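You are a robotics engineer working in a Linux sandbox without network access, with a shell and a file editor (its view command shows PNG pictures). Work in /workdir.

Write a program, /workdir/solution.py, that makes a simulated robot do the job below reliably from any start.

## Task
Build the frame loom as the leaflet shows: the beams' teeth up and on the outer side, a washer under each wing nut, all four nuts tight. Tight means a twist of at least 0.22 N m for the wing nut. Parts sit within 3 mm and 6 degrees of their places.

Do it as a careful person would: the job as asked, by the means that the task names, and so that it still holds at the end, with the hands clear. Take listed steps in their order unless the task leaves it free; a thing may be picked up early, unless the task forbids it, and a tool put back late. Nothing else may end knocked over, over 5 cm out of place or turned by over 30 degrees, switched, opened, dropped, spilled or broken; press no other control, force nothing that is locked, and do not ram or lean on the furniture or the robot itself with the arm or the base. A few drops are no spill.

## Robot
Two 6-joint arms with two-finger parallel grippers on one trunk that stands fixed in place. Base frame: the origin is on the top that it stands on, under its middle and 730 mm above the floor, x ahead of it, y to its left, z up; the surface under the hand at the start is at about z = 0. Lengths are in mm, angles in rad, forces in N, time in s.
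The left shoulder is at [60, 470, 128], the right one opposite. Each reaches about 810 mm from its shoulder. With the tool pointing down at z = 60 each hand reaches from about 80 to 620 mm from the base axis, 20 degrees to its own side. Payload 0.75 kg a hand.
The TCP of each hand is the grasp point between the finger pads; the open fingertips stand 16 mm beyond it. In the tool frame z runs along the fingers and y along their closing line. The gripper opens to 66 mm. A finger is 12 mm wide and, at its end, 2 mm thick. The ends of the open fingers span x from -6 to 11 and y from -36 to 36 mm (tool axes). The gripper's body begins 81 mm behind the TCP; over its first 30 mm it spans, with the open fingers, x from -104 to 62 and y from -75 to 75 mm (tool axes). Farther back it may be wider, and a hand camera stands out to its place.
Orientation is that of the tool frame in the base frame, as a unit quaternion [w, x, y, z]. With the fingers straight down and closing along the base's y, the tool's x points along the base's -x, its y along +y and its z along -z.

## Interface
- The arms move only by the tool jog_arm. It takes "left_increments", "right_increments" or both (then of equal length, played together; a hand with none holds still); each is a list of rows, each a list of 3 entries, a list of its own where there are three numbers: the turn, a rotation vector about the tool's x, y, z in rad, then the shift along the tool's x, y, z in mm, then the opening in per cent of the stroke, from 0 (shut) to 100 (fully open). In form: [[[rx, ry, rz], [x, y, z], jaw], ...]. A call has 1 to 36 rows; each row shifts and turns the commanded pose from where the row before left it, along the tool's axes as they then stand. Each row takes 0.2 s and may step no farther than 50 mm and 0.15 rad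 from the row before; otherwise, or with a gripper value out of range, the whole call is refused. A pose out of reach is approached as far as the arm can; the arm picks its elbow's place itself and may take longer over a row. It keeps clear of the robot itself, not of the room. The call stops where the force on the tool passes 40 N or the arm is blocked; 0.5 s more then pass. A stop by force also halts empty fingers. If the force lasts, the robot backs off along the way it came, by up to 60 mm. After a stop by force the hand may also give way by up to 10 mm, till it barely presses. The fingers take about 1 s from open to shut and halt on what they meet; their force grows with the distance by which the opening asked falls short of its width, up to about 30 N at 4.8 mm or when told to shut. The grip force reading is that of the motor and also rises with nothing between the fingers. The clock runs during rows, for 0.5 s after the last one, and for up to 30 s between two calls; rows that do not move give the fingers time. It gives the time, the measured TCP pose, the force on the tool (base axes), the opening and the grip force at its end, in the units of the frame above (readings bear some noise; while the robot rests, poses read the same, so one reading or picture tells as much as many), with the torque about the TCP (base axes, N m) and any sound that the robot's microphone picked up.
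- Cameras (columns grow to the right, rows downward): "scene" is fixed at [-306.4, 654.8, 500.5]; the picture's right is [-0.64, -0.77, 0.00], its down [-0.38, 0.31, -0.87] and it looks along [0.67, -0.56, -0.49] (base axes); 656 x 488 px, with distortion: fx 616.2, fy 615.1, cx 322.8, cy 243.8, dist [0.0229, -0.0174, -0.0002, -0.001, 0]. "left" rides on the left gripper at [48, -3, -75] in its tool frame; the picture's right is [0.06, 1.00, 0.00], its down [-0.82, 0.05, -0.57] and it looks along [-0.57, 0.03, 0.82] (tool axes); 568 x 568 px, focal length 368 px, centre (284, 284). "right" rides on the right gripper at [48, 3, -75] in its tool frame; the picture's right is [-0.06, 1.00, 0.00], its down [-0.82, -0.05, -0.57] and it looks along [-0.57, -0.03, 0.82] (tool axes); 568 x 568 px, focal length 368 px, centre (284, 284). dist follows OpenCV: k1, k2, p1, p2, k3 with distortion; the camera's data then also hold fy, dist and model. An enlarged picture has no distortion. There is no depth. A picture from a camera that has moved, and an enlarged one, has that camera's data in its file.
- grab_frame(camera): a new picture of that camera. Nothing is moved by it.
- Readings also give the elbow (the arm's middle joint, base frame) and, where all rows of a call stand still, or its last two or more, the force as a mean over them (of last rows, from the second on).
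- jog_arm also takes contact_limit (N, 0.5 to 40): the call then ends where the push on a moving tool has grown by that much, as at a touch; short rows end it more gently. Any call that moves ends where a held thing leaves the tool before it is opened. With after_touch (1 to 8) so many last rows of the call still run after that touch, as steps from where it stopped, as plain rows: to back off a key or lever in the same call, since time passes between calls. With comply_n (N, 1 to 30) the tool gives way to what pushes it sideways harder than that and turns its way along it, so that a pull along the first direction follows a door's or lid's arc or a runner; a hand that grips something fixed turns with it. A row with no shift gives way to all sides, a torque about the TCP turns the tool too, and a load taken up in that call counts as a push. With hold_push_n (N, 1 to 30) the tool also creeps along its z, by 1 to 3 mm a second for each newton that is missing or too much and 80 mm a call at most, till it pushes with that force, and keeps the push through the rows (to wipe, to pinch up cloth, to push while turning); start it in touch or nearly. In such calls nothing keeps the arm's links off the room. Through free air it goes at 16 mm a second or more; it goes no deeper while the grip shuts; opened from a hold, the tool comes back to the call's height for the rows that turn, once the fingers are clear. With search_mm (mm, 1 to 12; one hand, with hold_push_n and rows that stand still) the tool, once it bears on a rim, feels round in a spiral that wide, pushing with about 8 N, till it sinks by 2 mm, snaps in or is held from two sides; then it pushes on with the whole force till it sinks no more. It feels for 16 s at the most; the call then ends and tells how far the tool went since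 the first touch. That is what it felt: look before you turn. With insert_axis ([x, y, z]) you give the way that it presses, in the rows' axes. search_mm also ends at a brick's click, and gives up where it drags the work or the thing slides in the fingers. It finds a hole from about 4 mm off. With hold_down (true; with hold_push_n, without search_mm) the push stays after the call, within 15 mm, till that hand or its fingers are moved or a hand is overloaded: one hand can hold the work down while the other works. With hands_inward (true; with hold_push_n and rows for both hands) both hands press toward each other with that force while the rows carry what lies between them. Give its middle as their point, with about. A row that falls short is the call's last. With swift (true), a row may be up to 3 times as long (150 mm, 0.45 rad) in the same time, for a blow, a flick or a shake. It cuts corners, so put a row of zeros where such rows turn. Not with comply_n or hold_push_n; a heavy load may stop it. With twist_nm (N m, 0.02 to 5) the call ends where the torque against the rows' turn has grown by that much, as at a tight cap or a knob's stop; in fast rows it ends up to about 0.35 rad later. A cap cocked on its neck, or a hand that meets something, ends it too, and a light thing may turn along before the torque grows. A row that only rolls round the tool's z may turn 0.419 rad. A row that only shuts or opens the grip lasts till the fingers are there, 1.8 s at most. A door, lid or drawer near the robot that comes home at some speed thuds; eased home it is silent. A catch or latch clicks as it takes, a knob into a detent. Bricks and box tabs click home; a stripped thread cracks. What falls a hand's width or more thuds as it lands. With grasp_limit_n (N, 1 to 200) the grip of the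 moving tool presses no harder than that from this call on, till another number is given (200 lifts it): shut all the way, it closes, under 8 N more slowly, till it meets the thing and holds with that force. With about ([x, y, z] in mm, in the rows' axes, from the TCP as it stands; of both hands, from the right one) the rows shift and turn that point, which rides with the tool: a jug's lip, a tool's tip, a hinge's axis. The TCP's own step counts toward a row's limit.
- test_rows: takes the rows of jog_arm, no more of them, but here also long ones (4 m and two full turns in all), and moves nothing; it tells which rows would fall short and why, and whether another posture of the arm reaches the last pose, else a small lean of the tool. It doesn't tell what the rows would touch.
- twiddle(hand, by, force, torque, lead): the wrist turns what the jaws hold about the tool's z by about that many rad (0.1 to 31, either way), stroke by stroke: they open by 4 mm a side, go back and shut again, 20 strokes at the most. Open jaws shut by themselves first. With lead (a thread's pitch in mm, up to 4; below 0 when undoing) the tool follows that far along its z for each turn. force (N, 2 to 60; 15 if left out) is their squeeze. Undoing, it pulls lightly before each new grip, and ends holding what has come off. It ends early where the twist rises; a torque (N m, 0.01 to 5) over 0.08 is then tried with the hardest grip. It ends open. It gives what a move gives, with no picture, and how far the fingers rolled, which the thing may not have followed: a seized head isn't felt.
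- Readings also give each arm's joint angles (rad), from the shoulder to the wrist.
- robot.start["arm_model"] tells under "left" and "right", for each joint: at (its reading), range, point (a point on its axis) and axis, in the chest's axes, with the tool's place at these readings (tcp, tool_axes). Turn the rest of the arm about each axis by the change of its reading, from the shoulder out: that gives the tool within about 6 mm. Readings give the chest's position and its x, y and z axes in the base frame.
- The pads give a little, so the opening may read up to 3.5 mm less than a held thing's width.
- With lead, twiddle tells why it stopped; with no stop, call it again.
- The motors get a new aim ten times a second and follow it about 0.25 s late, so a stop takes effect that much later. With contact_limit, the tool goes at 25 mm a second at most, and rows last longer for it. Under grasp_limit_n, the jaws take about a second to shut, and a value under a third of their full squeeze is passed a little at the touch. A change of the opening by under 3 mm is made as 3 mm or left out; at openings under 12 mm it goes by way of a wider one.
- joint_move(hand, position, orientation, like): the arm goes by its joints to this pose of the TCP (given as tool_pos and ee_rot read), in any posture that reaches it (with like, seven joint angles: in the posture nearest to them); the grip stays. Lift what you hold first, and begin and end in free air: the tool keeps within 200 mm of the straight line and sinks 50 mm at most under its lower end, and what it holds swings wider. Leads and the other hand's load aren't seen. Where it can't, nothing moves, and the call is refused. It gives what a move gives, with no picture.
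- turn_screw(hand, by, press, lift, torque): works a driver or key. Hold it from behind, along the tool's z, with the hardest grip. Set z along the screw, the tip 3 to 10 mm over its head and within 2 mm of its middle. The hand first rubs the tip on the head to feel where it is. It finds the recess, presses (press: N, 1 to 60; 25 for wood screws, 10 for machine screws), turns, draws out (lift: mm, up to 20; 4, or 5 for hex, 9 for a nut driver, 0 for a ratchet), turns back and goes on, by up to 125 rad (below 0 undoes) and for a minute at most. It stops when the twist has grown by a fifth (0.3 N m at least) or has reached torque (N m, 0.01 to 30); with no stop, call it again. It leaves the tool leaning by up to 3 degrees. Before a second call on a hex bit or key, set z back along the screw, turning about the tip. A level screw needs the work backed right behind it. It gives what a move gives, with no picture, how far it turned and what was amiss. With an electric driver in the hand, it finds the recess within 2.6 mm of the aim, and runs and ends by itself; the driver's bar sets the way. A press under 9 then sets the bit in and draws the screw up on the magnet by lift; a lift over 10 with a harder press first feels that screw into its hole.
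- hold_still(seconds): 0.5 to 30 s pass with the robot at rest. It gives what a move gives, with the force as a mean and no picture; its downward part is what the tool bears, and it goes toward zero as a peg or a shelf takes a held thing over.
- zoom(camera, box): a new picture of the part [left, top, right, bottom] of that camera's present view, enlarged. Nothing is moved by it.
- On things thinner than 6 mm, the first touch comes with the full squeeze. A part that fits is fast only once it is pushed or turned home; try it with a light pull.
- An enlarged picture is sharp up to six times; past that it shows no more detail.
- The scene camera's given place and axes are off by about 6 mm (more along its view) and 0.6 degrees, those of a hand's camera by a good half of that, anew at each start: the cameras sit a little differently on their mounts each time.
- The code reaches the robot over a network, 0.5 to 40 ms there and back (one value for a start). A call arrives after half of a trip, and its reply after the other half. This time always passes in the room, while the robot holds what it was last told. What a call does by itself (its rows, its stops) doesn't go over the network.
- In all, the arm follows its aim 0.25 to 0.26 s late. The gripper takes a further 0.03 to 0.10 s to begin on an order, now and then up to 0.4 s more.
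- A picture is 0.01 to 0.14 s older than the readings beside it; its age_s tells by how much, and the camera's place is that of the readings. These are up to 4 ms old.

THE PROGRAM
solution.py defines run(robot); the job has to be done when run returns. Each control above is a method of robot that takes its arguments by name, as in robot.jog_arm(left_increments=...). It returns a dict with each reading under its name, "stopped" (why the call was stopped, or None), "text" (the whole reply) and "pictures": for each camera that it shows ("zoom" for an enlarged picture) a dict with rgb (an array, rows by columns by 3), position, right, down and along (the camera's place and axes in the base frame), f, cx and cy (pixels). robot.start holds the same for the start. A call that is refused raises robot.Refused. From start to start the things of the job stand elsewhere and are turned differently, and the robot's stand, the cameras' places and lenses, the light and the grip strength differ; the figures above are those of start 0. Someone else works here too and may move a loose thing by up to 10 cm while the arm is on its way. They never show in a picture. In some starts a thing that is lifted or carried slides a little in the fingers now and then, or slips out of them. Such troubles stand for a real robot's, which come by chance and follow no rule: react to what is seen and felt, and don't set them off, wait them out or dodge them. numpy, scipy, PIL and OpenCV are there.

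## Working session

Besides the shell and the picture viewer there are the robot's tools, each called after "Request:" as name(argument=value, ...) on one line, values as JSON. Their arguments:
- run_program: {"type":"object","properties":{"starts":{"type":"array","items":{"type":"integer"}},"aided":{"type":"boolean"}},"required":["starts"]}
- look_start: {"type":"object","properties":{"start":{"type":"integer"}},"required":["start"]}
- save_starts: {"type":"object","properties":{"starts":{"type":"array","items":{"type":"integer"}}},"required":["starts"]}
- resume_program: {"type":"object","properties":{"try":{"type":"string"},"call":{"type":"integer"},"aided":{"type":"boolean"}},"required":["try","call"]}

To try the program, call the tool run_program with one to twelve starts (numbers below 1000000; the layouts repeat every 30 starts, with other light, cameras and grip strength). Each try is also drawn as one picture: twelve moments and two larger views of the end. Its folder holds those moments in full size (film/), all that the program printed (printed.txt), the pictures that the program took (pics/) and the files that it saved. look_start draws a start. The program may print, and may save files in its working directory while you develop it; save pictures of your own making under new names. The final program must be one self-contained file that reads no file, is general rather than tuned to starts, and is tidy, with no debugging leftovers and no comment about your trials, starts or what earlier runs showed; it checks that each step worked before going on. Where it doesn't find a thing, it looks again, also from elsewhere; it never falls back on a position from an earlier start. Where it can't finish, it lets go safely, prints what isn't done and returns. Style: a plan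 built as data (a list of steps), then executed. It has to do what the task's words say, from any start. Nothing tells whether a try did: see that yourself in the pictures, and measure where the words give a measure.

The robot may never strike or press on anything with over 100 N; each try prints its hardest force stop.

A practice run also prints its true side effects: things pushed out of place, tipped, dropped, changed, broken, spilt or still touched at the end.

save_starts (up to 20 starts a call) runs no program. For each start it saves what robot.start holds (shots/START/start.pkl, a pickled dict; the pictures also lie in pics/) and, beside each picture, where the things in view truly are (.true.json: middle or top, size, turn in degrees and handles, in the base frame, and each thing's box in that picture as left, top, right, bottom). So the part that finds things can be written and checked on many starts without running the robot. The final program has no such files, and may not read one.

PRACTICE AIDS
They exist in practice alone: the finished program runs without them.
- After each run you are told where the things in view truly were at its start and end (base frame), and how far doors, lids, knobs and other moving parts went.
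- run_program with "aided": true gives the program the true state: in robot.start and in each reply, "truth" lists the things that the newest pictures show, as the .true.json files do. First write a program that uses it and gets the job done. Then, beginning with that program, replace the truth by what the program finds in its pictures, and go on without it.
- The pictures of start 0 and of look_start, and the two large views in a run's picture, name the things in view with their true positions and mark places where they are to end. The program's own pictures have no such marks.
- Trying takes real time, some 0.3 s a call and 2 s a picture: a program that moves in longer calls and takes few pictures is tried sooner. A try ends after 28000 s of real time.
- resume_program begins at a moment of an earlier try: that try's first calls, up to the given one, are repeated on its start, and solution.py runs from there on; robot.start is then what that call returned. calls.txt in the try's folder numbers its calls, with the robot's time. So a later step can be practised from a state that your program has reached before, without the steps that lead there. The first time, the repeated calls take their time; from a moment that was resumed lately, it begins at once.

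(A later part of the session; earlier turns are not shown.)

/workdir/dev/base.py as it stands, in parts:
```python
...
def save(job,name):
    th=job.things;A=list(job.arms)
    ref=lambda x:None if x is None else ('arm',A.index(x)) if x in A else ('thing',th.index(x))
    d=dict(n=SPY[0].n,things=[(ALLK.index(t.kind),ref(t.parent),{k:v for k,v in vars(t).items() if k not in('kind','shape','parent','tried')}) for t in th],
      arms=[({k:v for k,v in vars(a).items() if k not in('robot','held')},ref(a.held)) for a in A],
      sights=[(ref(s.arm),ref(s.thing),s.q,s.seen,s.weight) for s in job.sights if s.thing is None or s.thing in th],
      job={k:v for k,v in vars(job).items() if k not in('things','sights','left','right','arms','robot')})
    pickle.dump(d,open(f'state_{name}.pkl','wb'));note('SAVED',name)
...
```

Request:
run_program(starts=[11,12,15,16])

```text
start 11: the program ran to its end; ended at 2124 s after 1649 calls; force stops 0; side effects: none; picture: runs/022_start11/film.png
truly, at the start (base frame, mm): loom frame middle [383.0, 101.0, 23.0], turned -87.0 degrees; warp beam middle [310.0, 315.0, 12.0], turned -84.0 degrees; warp beam middle [379.0, 392.0, 12.0], turned -90.0 degrees; washer middle [347.0, -132.0, 17.0], turned 88.0 degrees; washer middle [391.0, -133.0, 17.0], turned 88.0 degrees; washer middle [435.0, -135.0, 17.0], turned 88.0 degrees; washer middle [479.0, -137.0, 17.0], turned 88.0 degrees; heddle block middle [161.0, -113.0, 20.0], turned -170.0 degrees; heddle block middle [659.0, -179.0, 20.0], turned 110.0 degrees; heddle bar middle [431.0, 453.0, 12.0], turned 91.0 degrees; lease stick middle [137.0, 84.0, 5.0], turned 159.0 degrees; wing nut middle [491.0, -176.0, 15.0], turned 44.0 degrees; wing nut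 middle [292.0, -180.0, 7.0], turned -119.0 degrees; wing nut middle [496.0, -285.0, 7.0], turned 154.0 degrees; wing nut middle [377.0, -77.0, 7.0], turned -13.0 degrees; parts board middle [412.0, -166.0, 8.0], turned -92.0 degrees
truly, at the end (base frame, mm): loom frame middle [320.0, 191.0, 23.0], turned -102.0 degrees; warp beam middle [347.0, 318.0, 31.0], turned 78.0 degrees; warp beam middle [295.0, 64.0, 31.0], turned -102.0 degrees; washer middle [264.0, 335.0, 37.0], turned -162.0 degrees; heddle block middle [399.0, 149.0, 40.0], turned -102.0 degrees; heddle block middle [232.0, 184.0, 40.0], turned 78.0 degrees; heddle bar middle [315.0, 166.0, 52.0], turned -121.0 degrees; lease stick middle [333.0, 249.0, 25.0], turned -102.0 degrees; wing nut middle [377.0, 46.0, 47.0], turned 20.0 degrees; wing nut middle [430.0, 301.0, 47.0], turned -94.0 degrees; wing nut middle [211.0, 81.0, 47.0], turned -159.0 degrees; wing nut middle [264.0, 336.0, 46.0], turned -44.0 degrees; kit box left lid wing middle [260.0, -546.0, 2.0], turned to 0.0 degrees (shut 90.0, open 0.0); kit box lid flap middle [370.0, -458.0, 2.0], turned to 0.0 degrees (shut 90.0, open 0.0); kit box lid middle [370.0, -549.0, 2.0], turned to 0.0 degrees (shut 90.0, open 0.0); kit box left back ear middle [249.0, -646.0, 2.0], turned to 0.0 degrees (shut 90.0, open 0.0)
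truly, parts that move: kit box lid flap turns from 90 (shut) to 0 (open) degrees: 0 at the start, 0 to 0 on the way, 0 at the end; kit box left lid wing turns from 90 (shut) to 0 (open) degrees: 0 at the start, 0 to 0 on the way, 0 at the end; kit box right lid wing turns from 90 (shut) to 0 (open) degrees: 0 at the start, 0 to 0 on the way, 0 at the end; kit box lid turns from 90 (shut) to 0 (open) degrees: 0 at the start, 0 to 0 on the way, 0 at the end; kit box back wall turns from 90 (shut) to 0 (open) degrees: -0 at the start, -0 to -0 on the way, -0 at the end; kit box left back ear turns from 90 (shut) to 0 (open) degrees: 0 at the start, 0 to 0 on the way, 0 at the end
washer 2: the washer does not go on
wing nut 3: the wing nut does not lie as it seemed to
wing nut 3: the fingers missed the wing nut
wing nut 3: the wing nut does not lie as it seemed to
wing nut 4: stopped in row 2 (right hand): the held thing left the tool; the commanded pose is now the measured one
heddle block 1: stopped in row 11 (left hand): the held thing left the tool; the commanded pose is now the measured one
heddle bar: stopped in row 1 (left hand): the held thing left the tool; the commanded pose is now the measured one

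start 12: the program ran to its end; ended at 2160 s after 1670 calls; force stops 0; side effects: none; picture: runs/022_start12/film.png
truly, at the start (base frame, mm): loom frame middle [374.0, 100.0, 23.0], turned -94.0 degrees; warp beam middle [401.0, 311.0, 12.0], turned -92.0 degrees; warp beam middle [370.0, 376.0, 12.0], turned -92.0 degrees; washer middle [358.0, -116.0, 17.0], turned 92.0 degrees; washer middle [402.0, -114.0, 17.0], turned 92.0 degrees; washer middle [446.0, -113.0, 17.0], turned 92.0 degrees; washer middle [490.0, -112.0, 17.0], turned 92.0 degrees; heddle block middle [153.0, -4.0, 20.0], turned 31.0 degrees; heddle block middle [235.0, -208.0, 20.0], turned 98.0 degrees; heddle bar middle [304.0, 441.0, 12.0], turned -84.0 degrees; lease stick middle [192.0, 217.0, 5.0], turned 8.0 degrees; wing nut middle [175.0, -91.0, 7.0], turned -167.0 degrees; wing nut middle [357.0, -257.0, 7.0], turned 99.0 degrees; wing nut middle [523.0, -161.0, 7.0], turned -174.0 degrees; wing nut middle [186.0, -159.0, 7.0], turned 156.0 degrees; parts board middle [425.0, -146.0, 8.0], turned -88.0 degrees
truly, at the end (base frame, mm): loom frame middle [330.0, 198.0, 23.0], turned -96.0 degrees; warp beam middle [344.0, 327.0, 31.0], turned 84.0 degrees; warp beam middle [317.0, 69.0, 31.0], turned -96.0 degrees; washer middle [259.0, 336.0, 37.0], turned 12.0 degrees; washer middle [233.0, 78.0, 37.0], turned -127.0 degrees; washer middle [401.0, 60.0, 37.0], turned -14.0 degrees; heddle block middle [243.0, 182.0, 40.0], turned 84.0 degrees; heddle block middle [412.0, 165.0, 40.0], turned -96.0 degrees; heddle bar middle [329.0, 173.0, 52.0], turned -96.0 degrees; lease stick middle [337.0, 258.0, 25.0], turned 84.0 degrees; wing nut middle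 [260.0, 336.0, 47.0], turned 147.0 degrees; wing nut middle [232.0, 78.0, 47.0], turned -153.0 degrees; wing nut middle [401.0, 60.0, 47.0], turned -154.0 degrees; wing nut middle [429.0, 318.0, 47.0], turned -124.0 degrees; kit box left lid wing middle [259.0, -546.0, 2.0], turned to 0.0 degrees (shut 90.0, open 0.0); kit box lid flap middle [370.0, -458.0, 2.0], turned to 0.0 degrees (shut 90.0, open 0.0)
truly, parts that move: kit box lid flap turns from 90 (shut) to 0 (open) degrees: 0 at the start, 0 to 0 on the way, 0 at the end; kit box left lid wing turns from 90 (shut) to 0 (open) degrees: 0 at the start, 0 to 0 on the way, 0 at the end
washer 3: the washer does not go on
washer 4: the washer does not go on
wing nut 4: the fingers missed the wing nut
wing nut 4: the wing nut is not where it was
wing nut 4: the wing nut is not where it was

start 15: the program ran to its end; ended at 2045 s after 1589 calls; force stops 0; side effects: none; picture: runs/022_start15/film.png
truly, at the start (base frame, mm): loom frame middle [293.0, 152.0, 23.0], turned -84.0 degrees; warp beam middle [337.0, 359.0, 12.0], turned 86.0 degrees; warp beam middle [428.0, 422.0, 12.0], turned -86.0 degrees; washer middle [299.0, -84.0, 17.0], turned 98.0 degrees; washer middle [343.0, -78.0, 17.0], turned 98.0 degrees; washer middle [387.0, -72.0, 17.0], turned 98.0 degrees; washer middle [430.0, -66.0, 17.0], turned 98.0 degrees; heddle block middle [402.0, -230.0, 20.0], turned -152.0 degrees; heddle block middle [131.0, -214.0, 20.0], turned -164.0 degrees; heddle bar middle [406.0, 508.0, 12.0], turned -106.0 degrees; lease stick middle [64.0, 169.0, 5.0], turned 5.0 degrees; wing nut middle [278.0, -152.0, 7.0], turned -110.0 degrees; wing nut middle [463.0, -128.0,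 9.0], turned -86.0 degrees; wing nut middle [153.0, -147.0, 7.0], turned 83.0 degrees; wing nut middle [401.0, -115.0, 15.0], turned 108.0 degrees; parts board middle [369.0, -107.0, 8.0], turned -82.0 degrees
truly, at the end (base frame, mm): loom frame middle [285.0, 162.0, 23.0], turned -78.0 degrees; warp beam middle [258.0, 289.0, 31.0], turned 102.0 degrees; warp beam middle [312.0, 35.0, 31.0], turned -78.0 degrees; washer middle [229.0, 17.0, 37.0], turned 154.0 degrees; washer middle [395.0, 53.0, 37.0], turned 98.0 degrees; heddle block middle [373.0, 155.0, 40.0], turned 102.0 degrees; heddle block middle [207.0, 119.0, 40.0], turned -78.0 degrees; heddle bar middle [291.0, 137.0, 52.0], turned 102.0 degrees; lease stick middle [272.0, 220.0, 25.0], turned -78.0 degrees; wing nut middle [229.0, 17.0, 47.0], turned -164.0 degrees; wing nut middle [395.0, 53.0, 47.0], turned -137.0 degrees; wing nut middle [341.0, 307.0, 47.0], turned 163.0 degrees; kit box left lid wing middle [209.0, -496.0, 2.0], turned to 0.0 degrees (shut 90.0, open 0.0); kit box lid middle [320.0, -499.0, 2.0], turned to 0.0 degrees (shut 90.0, open 0.0); kit box lid flap middle [320.0, -408.0, 2.0], turned to 0.0 degrees (shut 90.0, open 0.0); kit box left back ear middle [199.0, -596.0, 2.0], turned to 0.0 degrees (shut 90.0, open 0.0)
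truly, parts that move: kit box lid turns from 90 (shut) to 0 (open) degrees: 0 at the start, 0 to 0 on the way, 0 at the end; kit box lid flap turns from 90 (shut) to 0 (open) degrees: 0 at the start, 0 to 0 on the way, 0 at the end; kit box left lid wing turns from 90 (shut) to 0 (open) degrees: 0 at the start, 0 to 0 on the way, 0 at the end; kit box left back ear turns from 90 (shut) to 0 (open) degrees: 0 at the start, 0 to 0 on the way, 0 at the end
second warp beam: the warp beam is not where it was
washer 2: the washer does not go on
washer 3: the washer does not go on
wing nut 2: the fingers missed the wing nut
wing nut 2: the wing nut does not lie as it seemed to
wing nut 2: the fingers missed the wing nut
wing nut 2: the wing nut does not lie as it seemed to
wing nut 3: the wing nut does not lie as it seemed to
wing nut 3: the wing nut does not lie as it seemed to
wing nut 3: the fingers missed the wing nut
wing nut 3: the wing nut does not lie as it seemed to
wing nut 4: the wing nut does not lie as it seemed to

start 16: the program crashed; ended at 439 s after 349 calls; force stops 0; side effects: frame washer2 is still touched; picture: runs/022_start16/film.png
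truly, at the start (base frame, mm): loom frame middle [348.0, 164.0, 23.0], turned -81.0 degrees; warp beam middle [338.0, 369.0, 12.0], turned -89.0 degrees; warp beam middle [377.0, 435.0, 12.0], turned -83.0 degrees; washer middle [314.0, -107.0, 17.0], turned 82.0 degrees; washer middle [358.0, -113.0, 17.0], turned 82.0 degrees; washer middle [402.0, -118.0, 17.0], turned 82.0 degrees; washer middle [445.0, -124.0, 17.0], turned 82.0 degrees; heddle block middle [239.0, -37.0, 20.0], turned -13.0 degrees; heddle block middle [87.0, 57.0, 20.0], turned -19.0 degrees; heddle bar middle [384.0, 542.0, 12.0], turned 111.0 degrees; lease stick middle [135.0, 278.0, 5.0], turned -139.0 degrees; wing nut middle [211.0, -155.0, 7.0], turned 19.0 degrees; wing nut middle [129.0, -120.0, 7.0], turned -27.0 degrees; wing nut middle [315.0, -68.0, 9.0], turned -2.0 degrees; wing nut middle [94.0, -86.0, 7.0], turned 173.0 degrees; parts board middle [376.0, -147.0, 8.0], turned -98.0 degrees
truly, at the end (base frame, mm): loom frame middle [325.0, 201.0, 23.0], turned -93.0 degrees; warp beam middle [331.0, 331.0, 32.0], turned 87.0 degrees; warp beam middle [318.0, 71.0, 32.0], turned -92.0 degrees; washer middle [246.0, 335.0, 37.0], turned 26.0 degrees; washer middle [416.0, 327.0, 37.0], turned -33.0 degrees; washer middle [227.0, -34.0, 63.0], turned -13.0 degrees; washer middle [445.0, -124.0, 17.0], turned 82.0 degrees; heddle block middle [240.0, -37.0, 20.0], turned -14.0 degrees; heddle block middle [87.0, 57.0, 20.0], turned -19.0 degrees; heddle bar middle [384.0, 542.0, 12.0], turned 111.0 degrees; lease stick middle [135.0, 278.0, 5.0], turned -139.0 degrees; wing nut middle [211.0, -155.0, 7.0], turned 19.0 degrees; wing nut middle [129.0, -120.0, 7.0], turned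 -27.0 degrees; wing nut middle [315.0, -68.0, 9.0], turned -2.0 degrees; wing nut middle [94.0, -86.0, 7.0], turned 173.0 degrees; parts board middle [376.0, -147.0, 8.0], turned -98.0 degrees
truly, parts that move: kit box lid turns from 90 (shut) to 0 (open) degrees: 0 at the start, 0 to 0 on the way, 0 at the end; kit box left lid wing turns from 90 (shut) to 0 (open) degrees: 0 at the start, 0 to 0 on the way, 0 at the end; kit box lid flap turns from 90 (shut) to 0 (open) degrees: 0 at the start, 0 to 0 on the way, 0 at the end
first warp beam: the warp beam does not sit in its place
washer 3: the washer does not lie well in the hand
Traceback (most recent call last):
  File "solution.py", line 13, in run
    if not attempt(job,*st): print('FAILED',st[0]);break
           ~~~~~~~^^^^^^^^^
  File "/workdir/src/80_plan.py", line 32, in attempt
    job.recover()
    ~~~~~~~~~~~^^
  File "/workdir/src/70_loom.py", line 342, in recover
    self.empty(arm)
    ~~~~~~~~~~^^^^^
  File "/workdir/src/60_hands.py", line 431, in empty
    arm.swing(self.over(arm, arm.T, min(lowest(hand_shape(STROKE), arm.T) + 40, 75)), 15)
    ~~~~~~~~~^^^^^^^^^^^^^^^^^^^^^^^^^^^^^^^^^^^^^^^^^^^^^^^^^^^^^^^^^^^^^^^^^^^^^^^^^^^^
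  File "/workdir/src/40_arm.py", line 193, in swing
    self.follow(joint_steps(self.q, q, pace), jaw)
                ~~~~~~~~~~~^^^^^^^^^^^^^^^^^
  File "/workdir/src/40_arm.py", line 72, in joint_steps
    n = int(max(norm(forward(a)[:3, 3] - forward(b)[:3, 3]) / pace, abs(b - a).max() * 280 / pace)) + 1
                                         ~~~~~~~^^^
  File "/workdir/src/40_arm.py", line 28, in forward
    return chain(q)[-1]
           ~~~~~^^^
  File "/workdir/src/40_arm.py", line 20, in chain
    for angle, link, turn in zip(q, LINKS, (rot_z, rot_y, rot_y, rot_z, rot_y, rot_z)):
                             ~~~^^^^^^^^^^^^^^^^^^^^^^^^^^^^^^^^^^^^^^^^^^^^^^^^^^^^^^
TypeError: 'NoneType' object is not iterable
```

```bash
cd /workdir; ls runs/022_start12/film; python3 -c "
from PIL import Image
ims=[Image.open(f'runs/022_start{s}/film.png') for s in (11,12)];print(ims[0].size)
w,h=ims[0].size
o=Image.new('RGB',(w,2*(h-int(h*0.6))))
for i,m in enumerate(ims): o.paste(m.crop((0,int(h*.6),w,h)),(0,i*(h-int(h*.6))))
o.convert('RGB').save('tmp/a.jpg',quality=88)
"; grep -v "creep\|travel" runs/022_start11/log.txt | cut -c1-150 | awk '/STEP lease/{f=1} f' | grep -v "SAVED"
```

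```text
00_0s.png
01_48s.png
02_106s.png
03_203s.png
04_320s.png
05_498s.png
06_719s.png
07_888s.png
08_1095s.png
09_1424s.png
10_1755s.png
11_2160s.png
(1280, 1000)
1391 t1824 STEP lease stick
1396 t1832 fit lease stick share 1.00 248 [0.25 0.10 1.05 -0.01 -0.01 0.01]
1401 t1837 grip error (-0.4 -0.3 0.6|-0.2 0.1 -0.1)
1402 t1838 opening 18.90 20
1407 t1844 fit lease stick share 1.00 208 [0.10 -0.08 -6.96 -0.09 -0.39 -0.04]
1407 t1844 in hand (2.9 -0.0 23.3|-127.0 126.9 -0.7)
1408 t1844 fit frame share 0.98 84 [0.65 0.09 -0.89 -0.02 -0.13 -0.08]
1413 t1850 ALIGN 2.28
1418 t1856 ALIGN 0.48
1419 t1858 PECK lease stick (0, 0) 6.23 [0.10 -0.30 1.40]
1420 t1860 HOME 0 1.07 [0.70 0.70 5.70]
1425 t1863 fit frame share 0.94 167 [-0.13 -0.01 0.26 -0.06 -0.08 -0.01]
1425 t1863 fit lease stick share 1.00 193 [0.20 -0.14 0.22 0.04 0.02 0.06]
1425 t1863 CONFIRM lease stick True (0.1 0.2 0.2|-0.0 0.0 0.1) 20.00
1425 t1863 STEP heddle block 1
1428 t1866 fit heddle block share 1.00 323 [0.48 0.23 -0.56 -0.03 0.23 -0.11]
1433 t1871 grip error (-0.1 -0.9 -0.5|-0.0 -0.1 -0.0)
1434 t1872 opening 18.90 20
1436 t1876 TROUBLE heddle block 1 stopped in row 11 (left hand): the held thing left the tool; the commanded pose is now the measured one
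1439 t1879 MOVE heddle block right [649.42 -187.79 19.82] -> (270.0 -18.0 0.0|-0.0 0.0 -70.9)
1443 t1887 fit heddle block share 0.99 404 [1.17 0.57 -0.83 -0.00 0.30 0.11]
1448 t1893 grip error (0.6 0.8 -0.6|0.9 -0.5 -0.2)
1449 t1894 opening 31.10 32
1455 t1902 fit heddle block share 0.91 363 [-0.26 0.56 0.12 0.95 0.78 0.43]
1455 t1902 in hand (18.4 0.6 34.9|105.6 -105.7 -34.1)
1465 t1918 fit heddle block share 0.85 327 [0.45 0.30 0.97 -0.45 -0.04 -0.02]
1470 t1923 grip error (-0.7 0.6 -0.3|-0.1 -0.0 -0.3)
1471 t1924 opening 18.90 20
1476 t1929 fit heddle block share 0.82 211 [0.02 -0.64 -0.23 -1.88 0.21 -0.13]
1476 t1929 in hand (4.5 0.2 28.6|-0.2 178.4 -0.3)
1477 t1929 fit frame share 0.98 101 [-0.57 -0.18 1.03 0.05 0.19 0.00]
1482 t1934 ALIGN 0.22
1483 t1936 PECK heddle block (0, 0) 4.75 [-0.40 -0.80 1.50]
1484 t1938 HOME 0 0.36 [-1.30 0.60 5.90]
1489 t1942 fit frame share 0.97 195 [0.14 0.93 0.41 -0.08 -0.10 0.00]
1489 t1942 fit heddle block share 0.82 174 [-0.17 -1.11 -0.57 0.06 0.03 0.03]
1489 t1942 CONFIRM heddle block True (1.1 0.1 -0.6|-0.0 0.1 0.0) 20.00
1489 t1942 STEP heddle block 2
1492 t1944 found heddle block [-13.67 -31.67 9.18 -2.13 0.55 2.17]
1492 t1944 STAND heddle block left -36.00 18.09 [177.62 151.62 9.90] -> (270.0 0.2 3.1|18.1 -0.0 0.0)
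1495 t1949 fit heddle block share 0.82 359 [-0.16 -0.01 0.67 -0.10 0.11 -0.09]
1500 t1955 grip error (0.6 2.0 -0.2|-0.0 0.4 -0.5)
1501 t1956 opening 31.10 32
1506 t1963 fit heddle block share 0.99 198 [0.09 0.32 0.20 -0.15 -0.14 -0.59]
1506 t1963 in hand (-19.8 -0.1 28.3|-95.3 94.2 -48.3)
1517 t1976 fit heddle block share 0.98 322 [-0.04 0.15 0.25 -0.11 0.28 0.07]
1522 t1982 grip error (0.2 0.2 0.7|0.3 -0.2 0.1)
1523 t1983 opening 18.90 20
1528 t1989 fit heddle block share 0.91 231 [-0.07 0.42 -4.67 -0.43 0.08 -0.05]
1528 t1989 in hand (2.8 0.2 30.8|0.1 -179.3 -0.0)
1529 t1989 fit frame share 0.98 132 [-0.33 -0.42 -1.13 -0.10 -0.03 0.01]
1534 t1994 ALIGN 1.10
1539 t2000 ALIGN 1.23
1544 t2006 ALIGN 1.02
1550 t2013 PECK heddle block (0, 0) 0.04 [-2.30 1.20 6.50]
1554 t2016 fit heddle block share 0.90 239 [-0.03 -0.35 -0.18 0.27 0.05 0.08]
1554 t2016 in hand (3.2 0.2 31.0|-0.1 -179.6 0.1)
1555 t2016 fit frame share 0.98 127 [0.14 -0.43 -0.10 0.03 -0.04 0.00]
1560 t2021 ALIGN 1.83
1565 t2027 ALIGN 1.05
1570 t2033 ALIGN 1.13
1576 t2041 PECK heddle block (0, 0) 2.38 [0.10 0.00 0.60]
1580 t2043 fit heddle block share 0.90 240 [0.14 0.25 0.25 0.03 -0.04 -0.03]
1580 t2043 in hand (2.9 0.1 30.7|-0.0 -179.6 0.1)
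1581 t2043 fit frame share 0.98 128 [0.04 0.38 0.01 0.01 0.02 0.02]
1586 t2049 ALIGN 0.39
1587 t2051 PECK heddle block (0, 0) 4.70 [-0.40 0.50 1.10]
1588 t2053 HOME 0 0.51 [-2.00 1.10 4.40]
1593 t2057 fit frame share 0.95 227 [-0.13 -1.07 0.77 -0.05 0.01 -0.03]
1593 t2057 fit heddle block share 0.86 175 [0.47 0.87 -0.27 0.36 -0.02 0.03]
1593 t2057 CONFIRM heddle block True (1.0 -0.3 -0.3|0.1 -0.4 0.0) 20.00
1593 t2057 STEP heddle bar
1597 t2062 fit heddle bar share 0.91 242 [-1.01 0.16 -0.22 0.01 0.07 0.00]
1602 t2068 grip error (-0.6 0.6 -0.7|-0.3 0.0 -0.2)
1603 t2069 opening 14.90 16
1605 t2071 TROUBLE heddle bar stopped in row 1 (left hand): the held thing left the tool; the commanded pose is now the measured one
1611 t2076 found heddle bar [-3.09 -11.31 -1.60 -0.04 0.02 0.17]
1614 t2082 fit heddle bar share 0.80 215 [0.64 -0.21 0.47 0.02 -0.14 0.01]
1619 t2088 grip error (-1.5 -0.4 0.4|0.2 -0.4 0.0)
1620 t2088 opening 14.90 16
1625 t2097 fit heddle bar share 0.88 199 [2.18 -0.34 -1.56 0.13 0.57 0.07]
1625 t2097 in hand (2.4 0.1 24.1|126.8 -126.9 -1.0)
1626 t2097 fit frame share 0.97 110 [0.02 0.87 -0.70 0.12 0.08 -0.00]
1631 t2102 ALIGN 1.68
1636 t2108 ALIGN 1.06
1641 t2113 ALIGN 0.48
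1642 t2116 PECK heddle bar (0, 0) 3.04 [0.50 0.00 1.40]
1643 t2118 HOME 0 0.07 [-1.20 0.40 9.00]
1648 t2121 fit frame share 0.98 162 [0.42 -0.27 -0.09 -0.07 -0.07 0.06]
1648 t2121 fit heddle bar share 0.85 182 [-0.58 -0.64 0.01 0.02 -0.03 0.07]
1648 t2121 CONFIRM heddle bar True (0.7 -0.4 0.0|0.0 0.0 0.1) 40.00
```

View /workdir/tmp/a.jpg

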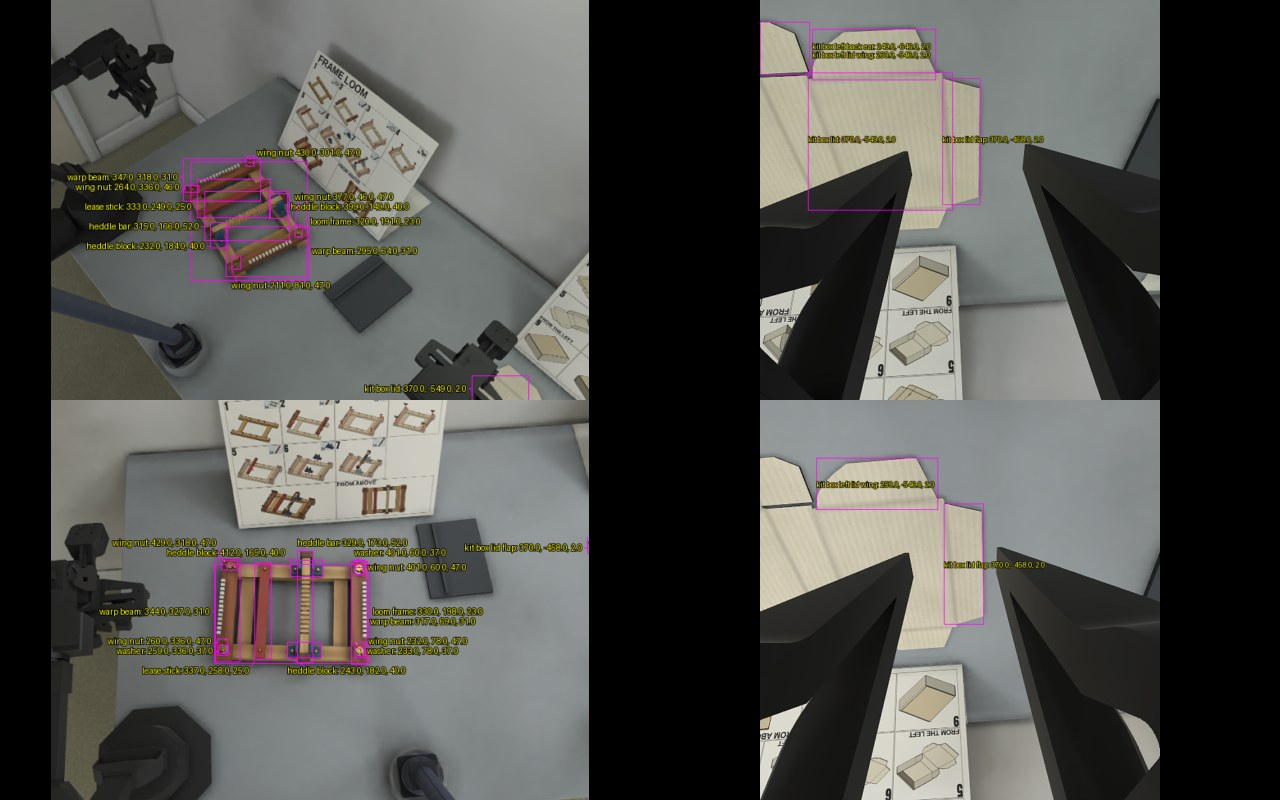

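```bash
cd /workdir && python3 -c "
import cv2,numpy as np
f=['runs/022_start11/fits/%s.jpg'%n for n in ('1597','1614','1625','1648')]
import glob
g=sorted(glob.glob('runs/022_start12/fits/*.jpg'))[-1]
ims=[cv2.resize(cv2.imread(x),(500,500)) for x in f[:2]+f[3:]+[g]]
cv2.imwrite('tmp/a.jpg',np.vstack([np.hstack(ims[:2]),np.hstack(ims[2:])]))
"; ls tmp pics | head -80
```

```text
pics:

tmp:
50_partial.py
a.jpg
a.png
b.jpg
cal.pkl
cal2.pkl
f1.txt
f2.txt
o2
sheet0.jpg
sheet1.jpg
src_before_perch
src_v1
```

View /workdir/tmp/a.jpg

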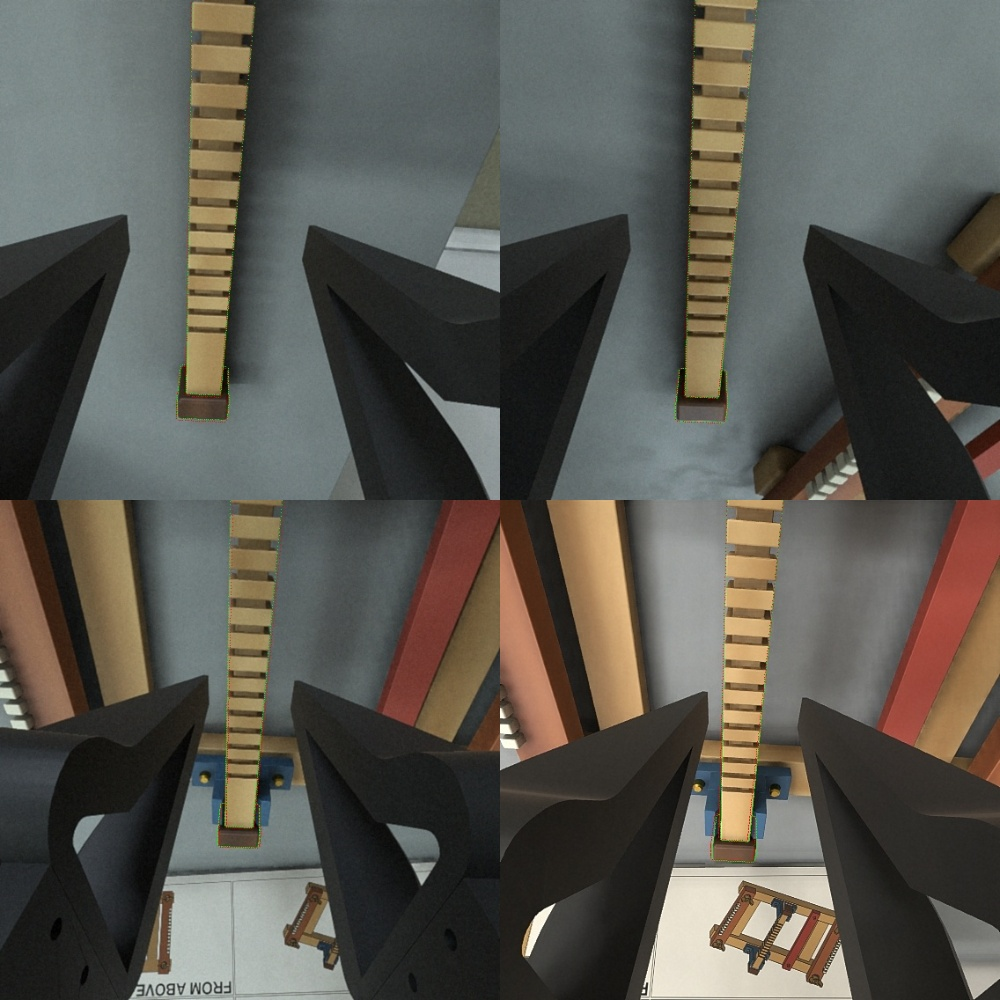

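```bash
cd /workdir && grep -v "creep\|travel" runs/022_start12/log.txt | cut -c1-130 | awk '/STEP washer 1/{f=1} /STEP washer 4/{f=0} f' | grep -v "SAVED\|fit frame" | sed 's/ t[0-9]* / /' | head -90
```

```text
232 STEP washer 1
236 fit washer share 0.98 237 [0.47 0.74 -1.06 0.06 0.15 0.00]
241 grip error (0.7 0.6 0.6|0.2 -0.0 -0.3)
242 opening 16.80 18
247 fit washer share 0.78 150 [0.36 -0.57 -0.22 -1.00 -0.96 0.00]
247 in hand (1.7 0.0 11.2|-126.8 126.8 -1.8)
249 fit heddle block share 0.78 235 [0.42 0.19 0.47 0.30 0.17 -0.21]
259 fit washer share 1.00 246 [-0.26 -0.24 -0.53 0.03 0.04 0.00]
264 grip error (0.3 -0.1 -0.6|0.0 0.2 0.1)
265 opening 16.80 18
269 fit washer share 0.94 175 [-0.21 0.44 0.90 0.01 -0.01 0.00]
269 in hand (3.9 0.0 11.3|127.2 -127.2 -0.1)
275 ALIGN 0.38
276 PECK washer (0, 0) 3.36 [0.40 0.20 5.80]
277 HOME 4.76 5.55 [-3.10 1.70 14.20]
282 fit washer share 0.83 94 [-0.22 -0.41 -0.12 -0.05 0.01 -0.00]
282 CONFIRM washer True (0.4 0.3 -0.1|0.0 -0.0 -0.0) 36.00
282 STEP washer 2
286 fit washer share 1.00 246 [0.82 0.44 -1.09 0.04 0.15 -0.00]
291 grip error (0.3 -0.3 0.4|0.0 0.1 0.0)
292 opening 16.80 18
297 fit washer share 0.88 167 [-0.29 -0.22 1.19 -1.11 1.55 0.00]
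297 in hand (3.0 -0.4 10.1|-126.3 126.3 2.0)
299 fit heddle block share 0.75 220 [-0.13 0.02 0.25 0.07 0.04 -0.02]
309 fit washer share 0.99 271 [-0.53 1.00 -0.20 -0.10 -0.03 0.00]
314 grip error (-1.5 -0.2 -0.0|0.1 -0.2 0.1)
315 opening 16.80 18
319 fit washer share 0.75 138 [0.08 0.45 1.11 -0.09 -0.36 0.01]
319 in hand (5.0 -0.2 10.7|127.0 -127.0 0.1)
325 ALIGN 0.41
326 PECK washer (0, 0) 0.13 [-3.30 1.50 8.40]
330 fit washer share 0.88 162 [-0.06 -0.52 -0.53 2.96 -1.60 -0.00]
330 in hand (4.5 0.1 11.2|125.5 -125.4 -3.9)
336 ALIGN 0.79
337 PECK washer (0, 0) 3.37 [-2.60 1.90 10.10]
338 HOME 5.07 5.53 [-1.30 0.30 11.30]
343 fit washer share 0.98 93 [-0.91 -0.49 -0.30 0.40 -0.20 -0.00]
343 CONFIRM washer True (0.5 0.9 -0.3|-0.4 -0.1 0.0) 36.00
343 STEP washer 3
347 fit washer share 1.00 239 [0.61 0.41 -1.04 0.06 0.13 0.00]
352 grip error (0.7 -0.4 1.6|-0.2 0.3 0.0)
353 opening 16.80 18
358 fit washer share 0.74 140 [-0.12 0.04 -0.00 -0.80 -0.20 -0.00]
358 in hand (3.1 -0.1 10.0|-126.7 126.7 -0.7)
360 fit heddle block share 0.79 247 [-0.02 0.16 -0.17 0.08 0.02 0.03]
370 fit washer share 1.00 267 [-0.16 1.34 -0.08 -0.14 -0.06 0.00]
375 grip error (1.0 0.0 2.0|-0.1 0.5 -0.0)
376 opening 16.80 18
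381 fit washer share 0.72 134 [0.20 0.98 -0.45 -3.65 2.03 0.02]
381 in hand (2.2 0.4 10.1|125.4 -125.4 -4.7)
387 ALIGN 0.64
388 PECK washer (0, 0) 0.64 [-1.10 0.80 8.90]
392 fit washer share 0.72 135 [0.37 0.40 0.02 1.44 -0.85 0.00]
392 in hand (1.6 0.3 10.1|126.2 -126.2 -2.7)
398 ALIGN 0.44
399 PECK washer (0, 0) 0.95 [-0.60 0.00 10.10]
403 fit washer share 0.74 139 [0.13 -0.03 0.25 -0.21 0.06 -0.00]
403 in hand (1.6 0.2 9.9|126.2 -126.2 -3.0)
409 ALIGN 0.47
410 PECK washer (0, 0) 0.78 [-2.10 1.10 8.30]
414 fit washer share 0.72 135 [-0.35 -0.24 -0.17 1.42 -0.93 -0.01]
414 in hand (2.0 0.3 10.0|127.0 -127.0 -1.1)
420 ALIGN 0.87
421 PECK washer (1, 0) 1.97 [-0.50 -0.30 7.90]
425 fit washer share 0.76 142 [0.13 0.15 0.11 -0.03 -0.04 -0.00]
425 in hand (1.8 0.3 9.9|127.0 -127.0 -1.2)
431 ALIGN 1.67
436 ALIGN 0.70
437 PECK washer (-1, 0) 0.72 [-0.60 0.00 7.70]
441 fit washer share 0.75 141 [0.03 -0.30 -0.12 0.08 -0.08 -0.00]
441 in hand (2.0 0.1 10.1|127.1 -127.1 -1.1)
447 ALIGN 1.06
452 ALIGN 0.95
457 ALIGN 0.24
458 PECK washer (0, 1) 1.23 [0.70 3.10 5.70]
462 fit washer share 0.73 137 [0.00 0.05 0.13 -0.07 -0.02 0.00]
462 in hand (2.0 0.1 9.9|127.1 -127.1 -1.2)
468 ALIGN 0.70
469 PECK washer (0, -1) 0.59 [-2.20 3.40 7.20]
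473 fit washer share 0.73 138 [-0.40 0.00 -0.02 -0.02 0.08 0.00]
473 in hand (2.2 0.5 9.9|127.1 -127.1 -1.2)
479 ALIGN 0.52
480 PECK washer (1.2, 1.2) 0.50 [-0.90 0.40 10.10]
484 fit washer share 0.74 138 [0.02 -0.08 -0.08 0.05 0.04 0.00]
484 in hand (2.2 0.4 10.0|127.0 -127.0 -1.1)
490 ALIGN 0.49
491 PECK washer (-1.2, -1.2) 1.03 [-1.00 1.10 8.60]
495 fit washer share 0.72 136 [0.15 -0.07 -0.01 0.26 -0.20 -0.00]
495 in hand (2.2 0.2 10.0|127.2 -127.2 -0.8)
501 ALIGN 1.09
```

```bash
cd /workdir && cat > tools/fits.py <<'E'
import sys,cv2,numpy as np
run,size,cols=sys.argv[1],int(sys.argv[2]),int(sys.argv[3]);ims=[]
for n in sys.argv[4:]:
    r=run
    if ':' in n: r,n=n.split(':')
    im=cv2.resize(cv2.imread(f'/workdir/runs/{r}/fits/{int(n):04d}.jpg'),(size,size),interpolation=cv2.INTER_AREA);cv2.putText(im,n,(4,16),0,.55,(0,0,255),2);ims.append(im)
while len(ims)%cols: ims.append(0*ims[0])
cv2.imwrite('/workdir/tmp/a.jpg',np.vstack([np.hstack(ims[i:i+cols]) for i in range(0,len(ims),cols)]),[1,90])
E
python3 tools/fits.py 022_start12 400 3 269 319 381 403 382 404; grep "fit frame" runs/022_start12/log.txt | awk '$1>380 && $1<480' | cut -c1-100
```

```text
382 t493 fit frame share 0.98 114 [-0.30 -0.30 0.06 -0.28 -0.04 -0.00]
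393 t503 fit frame share 0.91 94 [0.17 -0.02 0.34 0.03 0.02 -0.01]
404 t513 fit frame share 0.95 106 [0.19 0.13 0.14 0.00 -0.10 -0.03]
415 t523 fit frame share 0.91 98 [-0.08 -0.02 -0.26 0.03 0.02 -0.00]
426 t534 fit frame share 0.91 101 [0.07 -0.04 0.06 -0.10 0.01 0.01]
442 t549 fit frame share 0.91 102 [0.15 -0.03 0.12 0.14 -0.04 0.00]
463 t570 fit frame share 0.90 94 [-0.19 -0.05 -0.14 -0.09 -0.03 0.00]
474 t580 fit frame share 0.93 100 [-0.06 0.04 0.19 0.04 0.04 -0.00]
```

View /workdir/tmp/a.jpg

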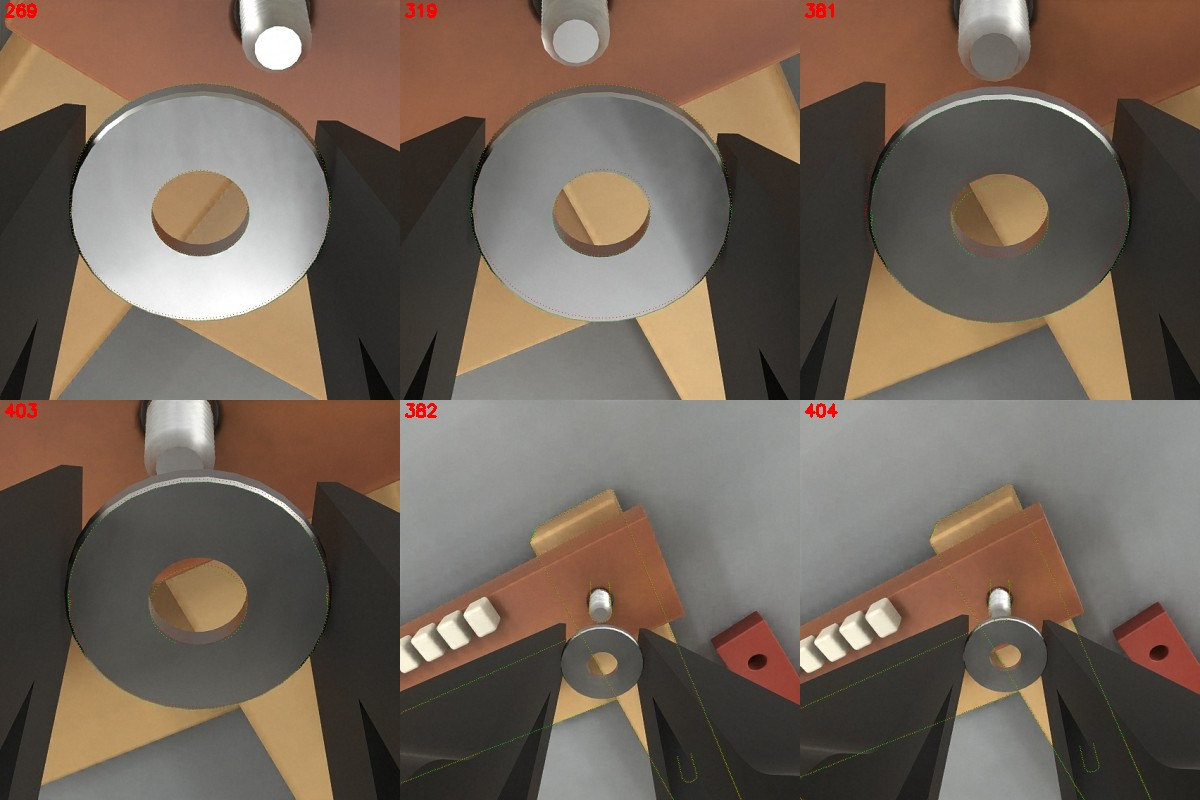

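```bash
cd /workdir && for s in 11 12 15 16; do echo; echo "== $s"; awk '/STEP washer/{printf "\n%s%s: ",$4,$5} /STEP wing/{exit} /in hand/{split($7,a,"|");z=a[1];x=$5} /PECK washer/{if(z!=lz)printf "[%s,%s] ",x,z; lz=z; printf "%s ",$7} /HOME/{if(z<14||z>15.5&&z<17.5)printf "H%s/%s ",$4,$5} /TROUBLE/{printf "TROUBLE "}' runs/022_start$s/log.txt | sed 's/\[([-0-9.]*,[0-9.]*\] \([-0-9.]* \)\[([-0-9.]*,[0-9.]*\] /&/; s/ \[([-0-9.]*,\([0-9.]*\)\]/ z\1/g' | cut -c1-260; done; echo; grep -v "creep\|travel" runs/022_start16/log.txt | cut -c1-130 | grep -B12 -A3 TROUBLE | grep -v ALIGN
```

```text
== 11

washer1: z10.7 3.14 H6.00/5.86 
washer2: z9.7 2.14 z10.1 2.40 z9.9 2.28 z10.1 0.41 z9.5 1.98 1.06 -0.60 -0.57 z9.1 1.00 z9.3 0.41 z9.0 1.22 TROUBLE z16.2 4.80 H0.36/0.51 
washer3: z12.7 0.80 z12.8 4.80 H3.29/4.10 
washer4: z12.2 1.45 z11.8 2.69 z12.4 3.77 H3.97/5.13 

== 12

washer1: z11.3 3.36 H4.76/5.55 
washer2: z10.7 0.13 z11.2 3.37 H5.07/5.53 
washer3: z10.1 0.64 0.95 z9.9 0.78 z10.0 1.97 z9.9 0.72 z10.1 1.23 z9.9 0.59 0.50 z10.0 1.03 0.53 z9.9 0.67 TROUBLE z17.5 2.12 z15.4 5.48 
washer4: z9.2 0.34 z9.3 0.88 z9.4 0.93 z9.3 1.14 0.67 z9.4 1.13 z9.3 1.03 0.92 z9.4 1.04 1.02 1.04 TROUBLE z17.8 1.82 z18.0 1.70 z17.9 0.43 z18.0 1.41 z17.7 1.29 z17.6 5.00 

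== 15
TROUBLE 
washer1: z12.6 4.23 H3.78/4.19 
washer2: z9.0 1.36 z9.1 1.12 1.53 1.21 z9.3 1.41 0.70 z8.9 1.41 z9.0 0.47 0.88 z8.2 0.63 z8.8 1.04 TROUBLE z16.1 4.72 H0.25/0.58 
washer3: z8.8 0.98 0.86 z8.9 0.79 0.53 z9.1 0.72 z8.8 0.56 z8.9 0.57 z9.0 -0.93 z8.9 -0.63 z9.0 0.50 -0.87 TROUBLE z16.6 4.73 H0/0.66 
washer4: z13.7 5.17 H2.87/2.94 

== 16
TROUBLE 
washer1: z10.9 2.57 z11.1 3.43 H5.68/5.57 
washer2: 3.50 H5.52/5.40 
washer3: TROUBLE 

99 t152 opening 29.00 30
104 t163 fit warp beam share 0.63 219 [-0.14 -0.10 0.36 0.01 0.06 0.29]
104 t163 in hand (3.9 0.1 19.4|126.9 -127.5 -0.2)
105 t163 fit frame share 1.00 115 [-0.41 0.01 -0.21 0.01 0.00 -0.00]
126 t186 PECK warp beam (0, 0) 4.33 [-0.30 -0.80 0.20]
127 t188 HOME 0 0.37 [-0.40 -0.60 8.30]
132 t192 fit frame share 0.81 151 [3.12 1.53 2.75 0.09 -0.10 0.07]
132 t192 fit warp beam share 0.85 295 [-1.61 -1.49 -1.34 0.89 -0.41 0.02]
132 t192 CONFIRM warp beam True (-1.2 1.8 -1.3|-0.5 -0.8 0.0) 20.00
132 t192 TROUBLE first warp beam the warp beam does not sit in its place
138 t200 fit warp beam share 0.87 355 [-0.45 -0.17 -1.15 -0.55 0.75 -0.01]
143 t205 grip error (-0.1 1.2 0.9|-0.0 0.4 0.1)
144 t206 opening 29.00 30
--
325 t412 PECK washer (0, 0) 3.50 [-0.60 1.10 3.30]
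326 t413 HOME 5.52 5.40 [-2.10 -0.10 6.10]
331 t416 fit frame share 0.99 156 [-0.54 0.46 -0.18 0.33 0.26 -0.03]
331 t416 fit washer share 0.98 113 [-0.16 0.00 -0.01 0.00 0.01 -0.00]
331 t416 CONFIRM washer True (0.1 0.1 -0.0|0.0 -0.0 -0.0) 36.00
331 t416 SAVED 5
331 t416 STEP washer 3
335 t426 fit washer share 0.95 222 [0.34 1.29 -1.09 0.13 0.31 -0.00]
340 t431 grip error (0.2 -1.0 2.5|0.1 -0.0 0.2)
341 t432 opening 16.80 18
346 t438 fit washer share 0.54 103 [-0.06 -0.28 -0.32 -0.63 0.40 -0.00]
348 t438 fit washer share 0.41 71 [0.12 -0.27 -0.54 -0.56 -0.40 -0.00]
348 t438 TROUBLE washer 3 the washer does not lie well in the hand
```

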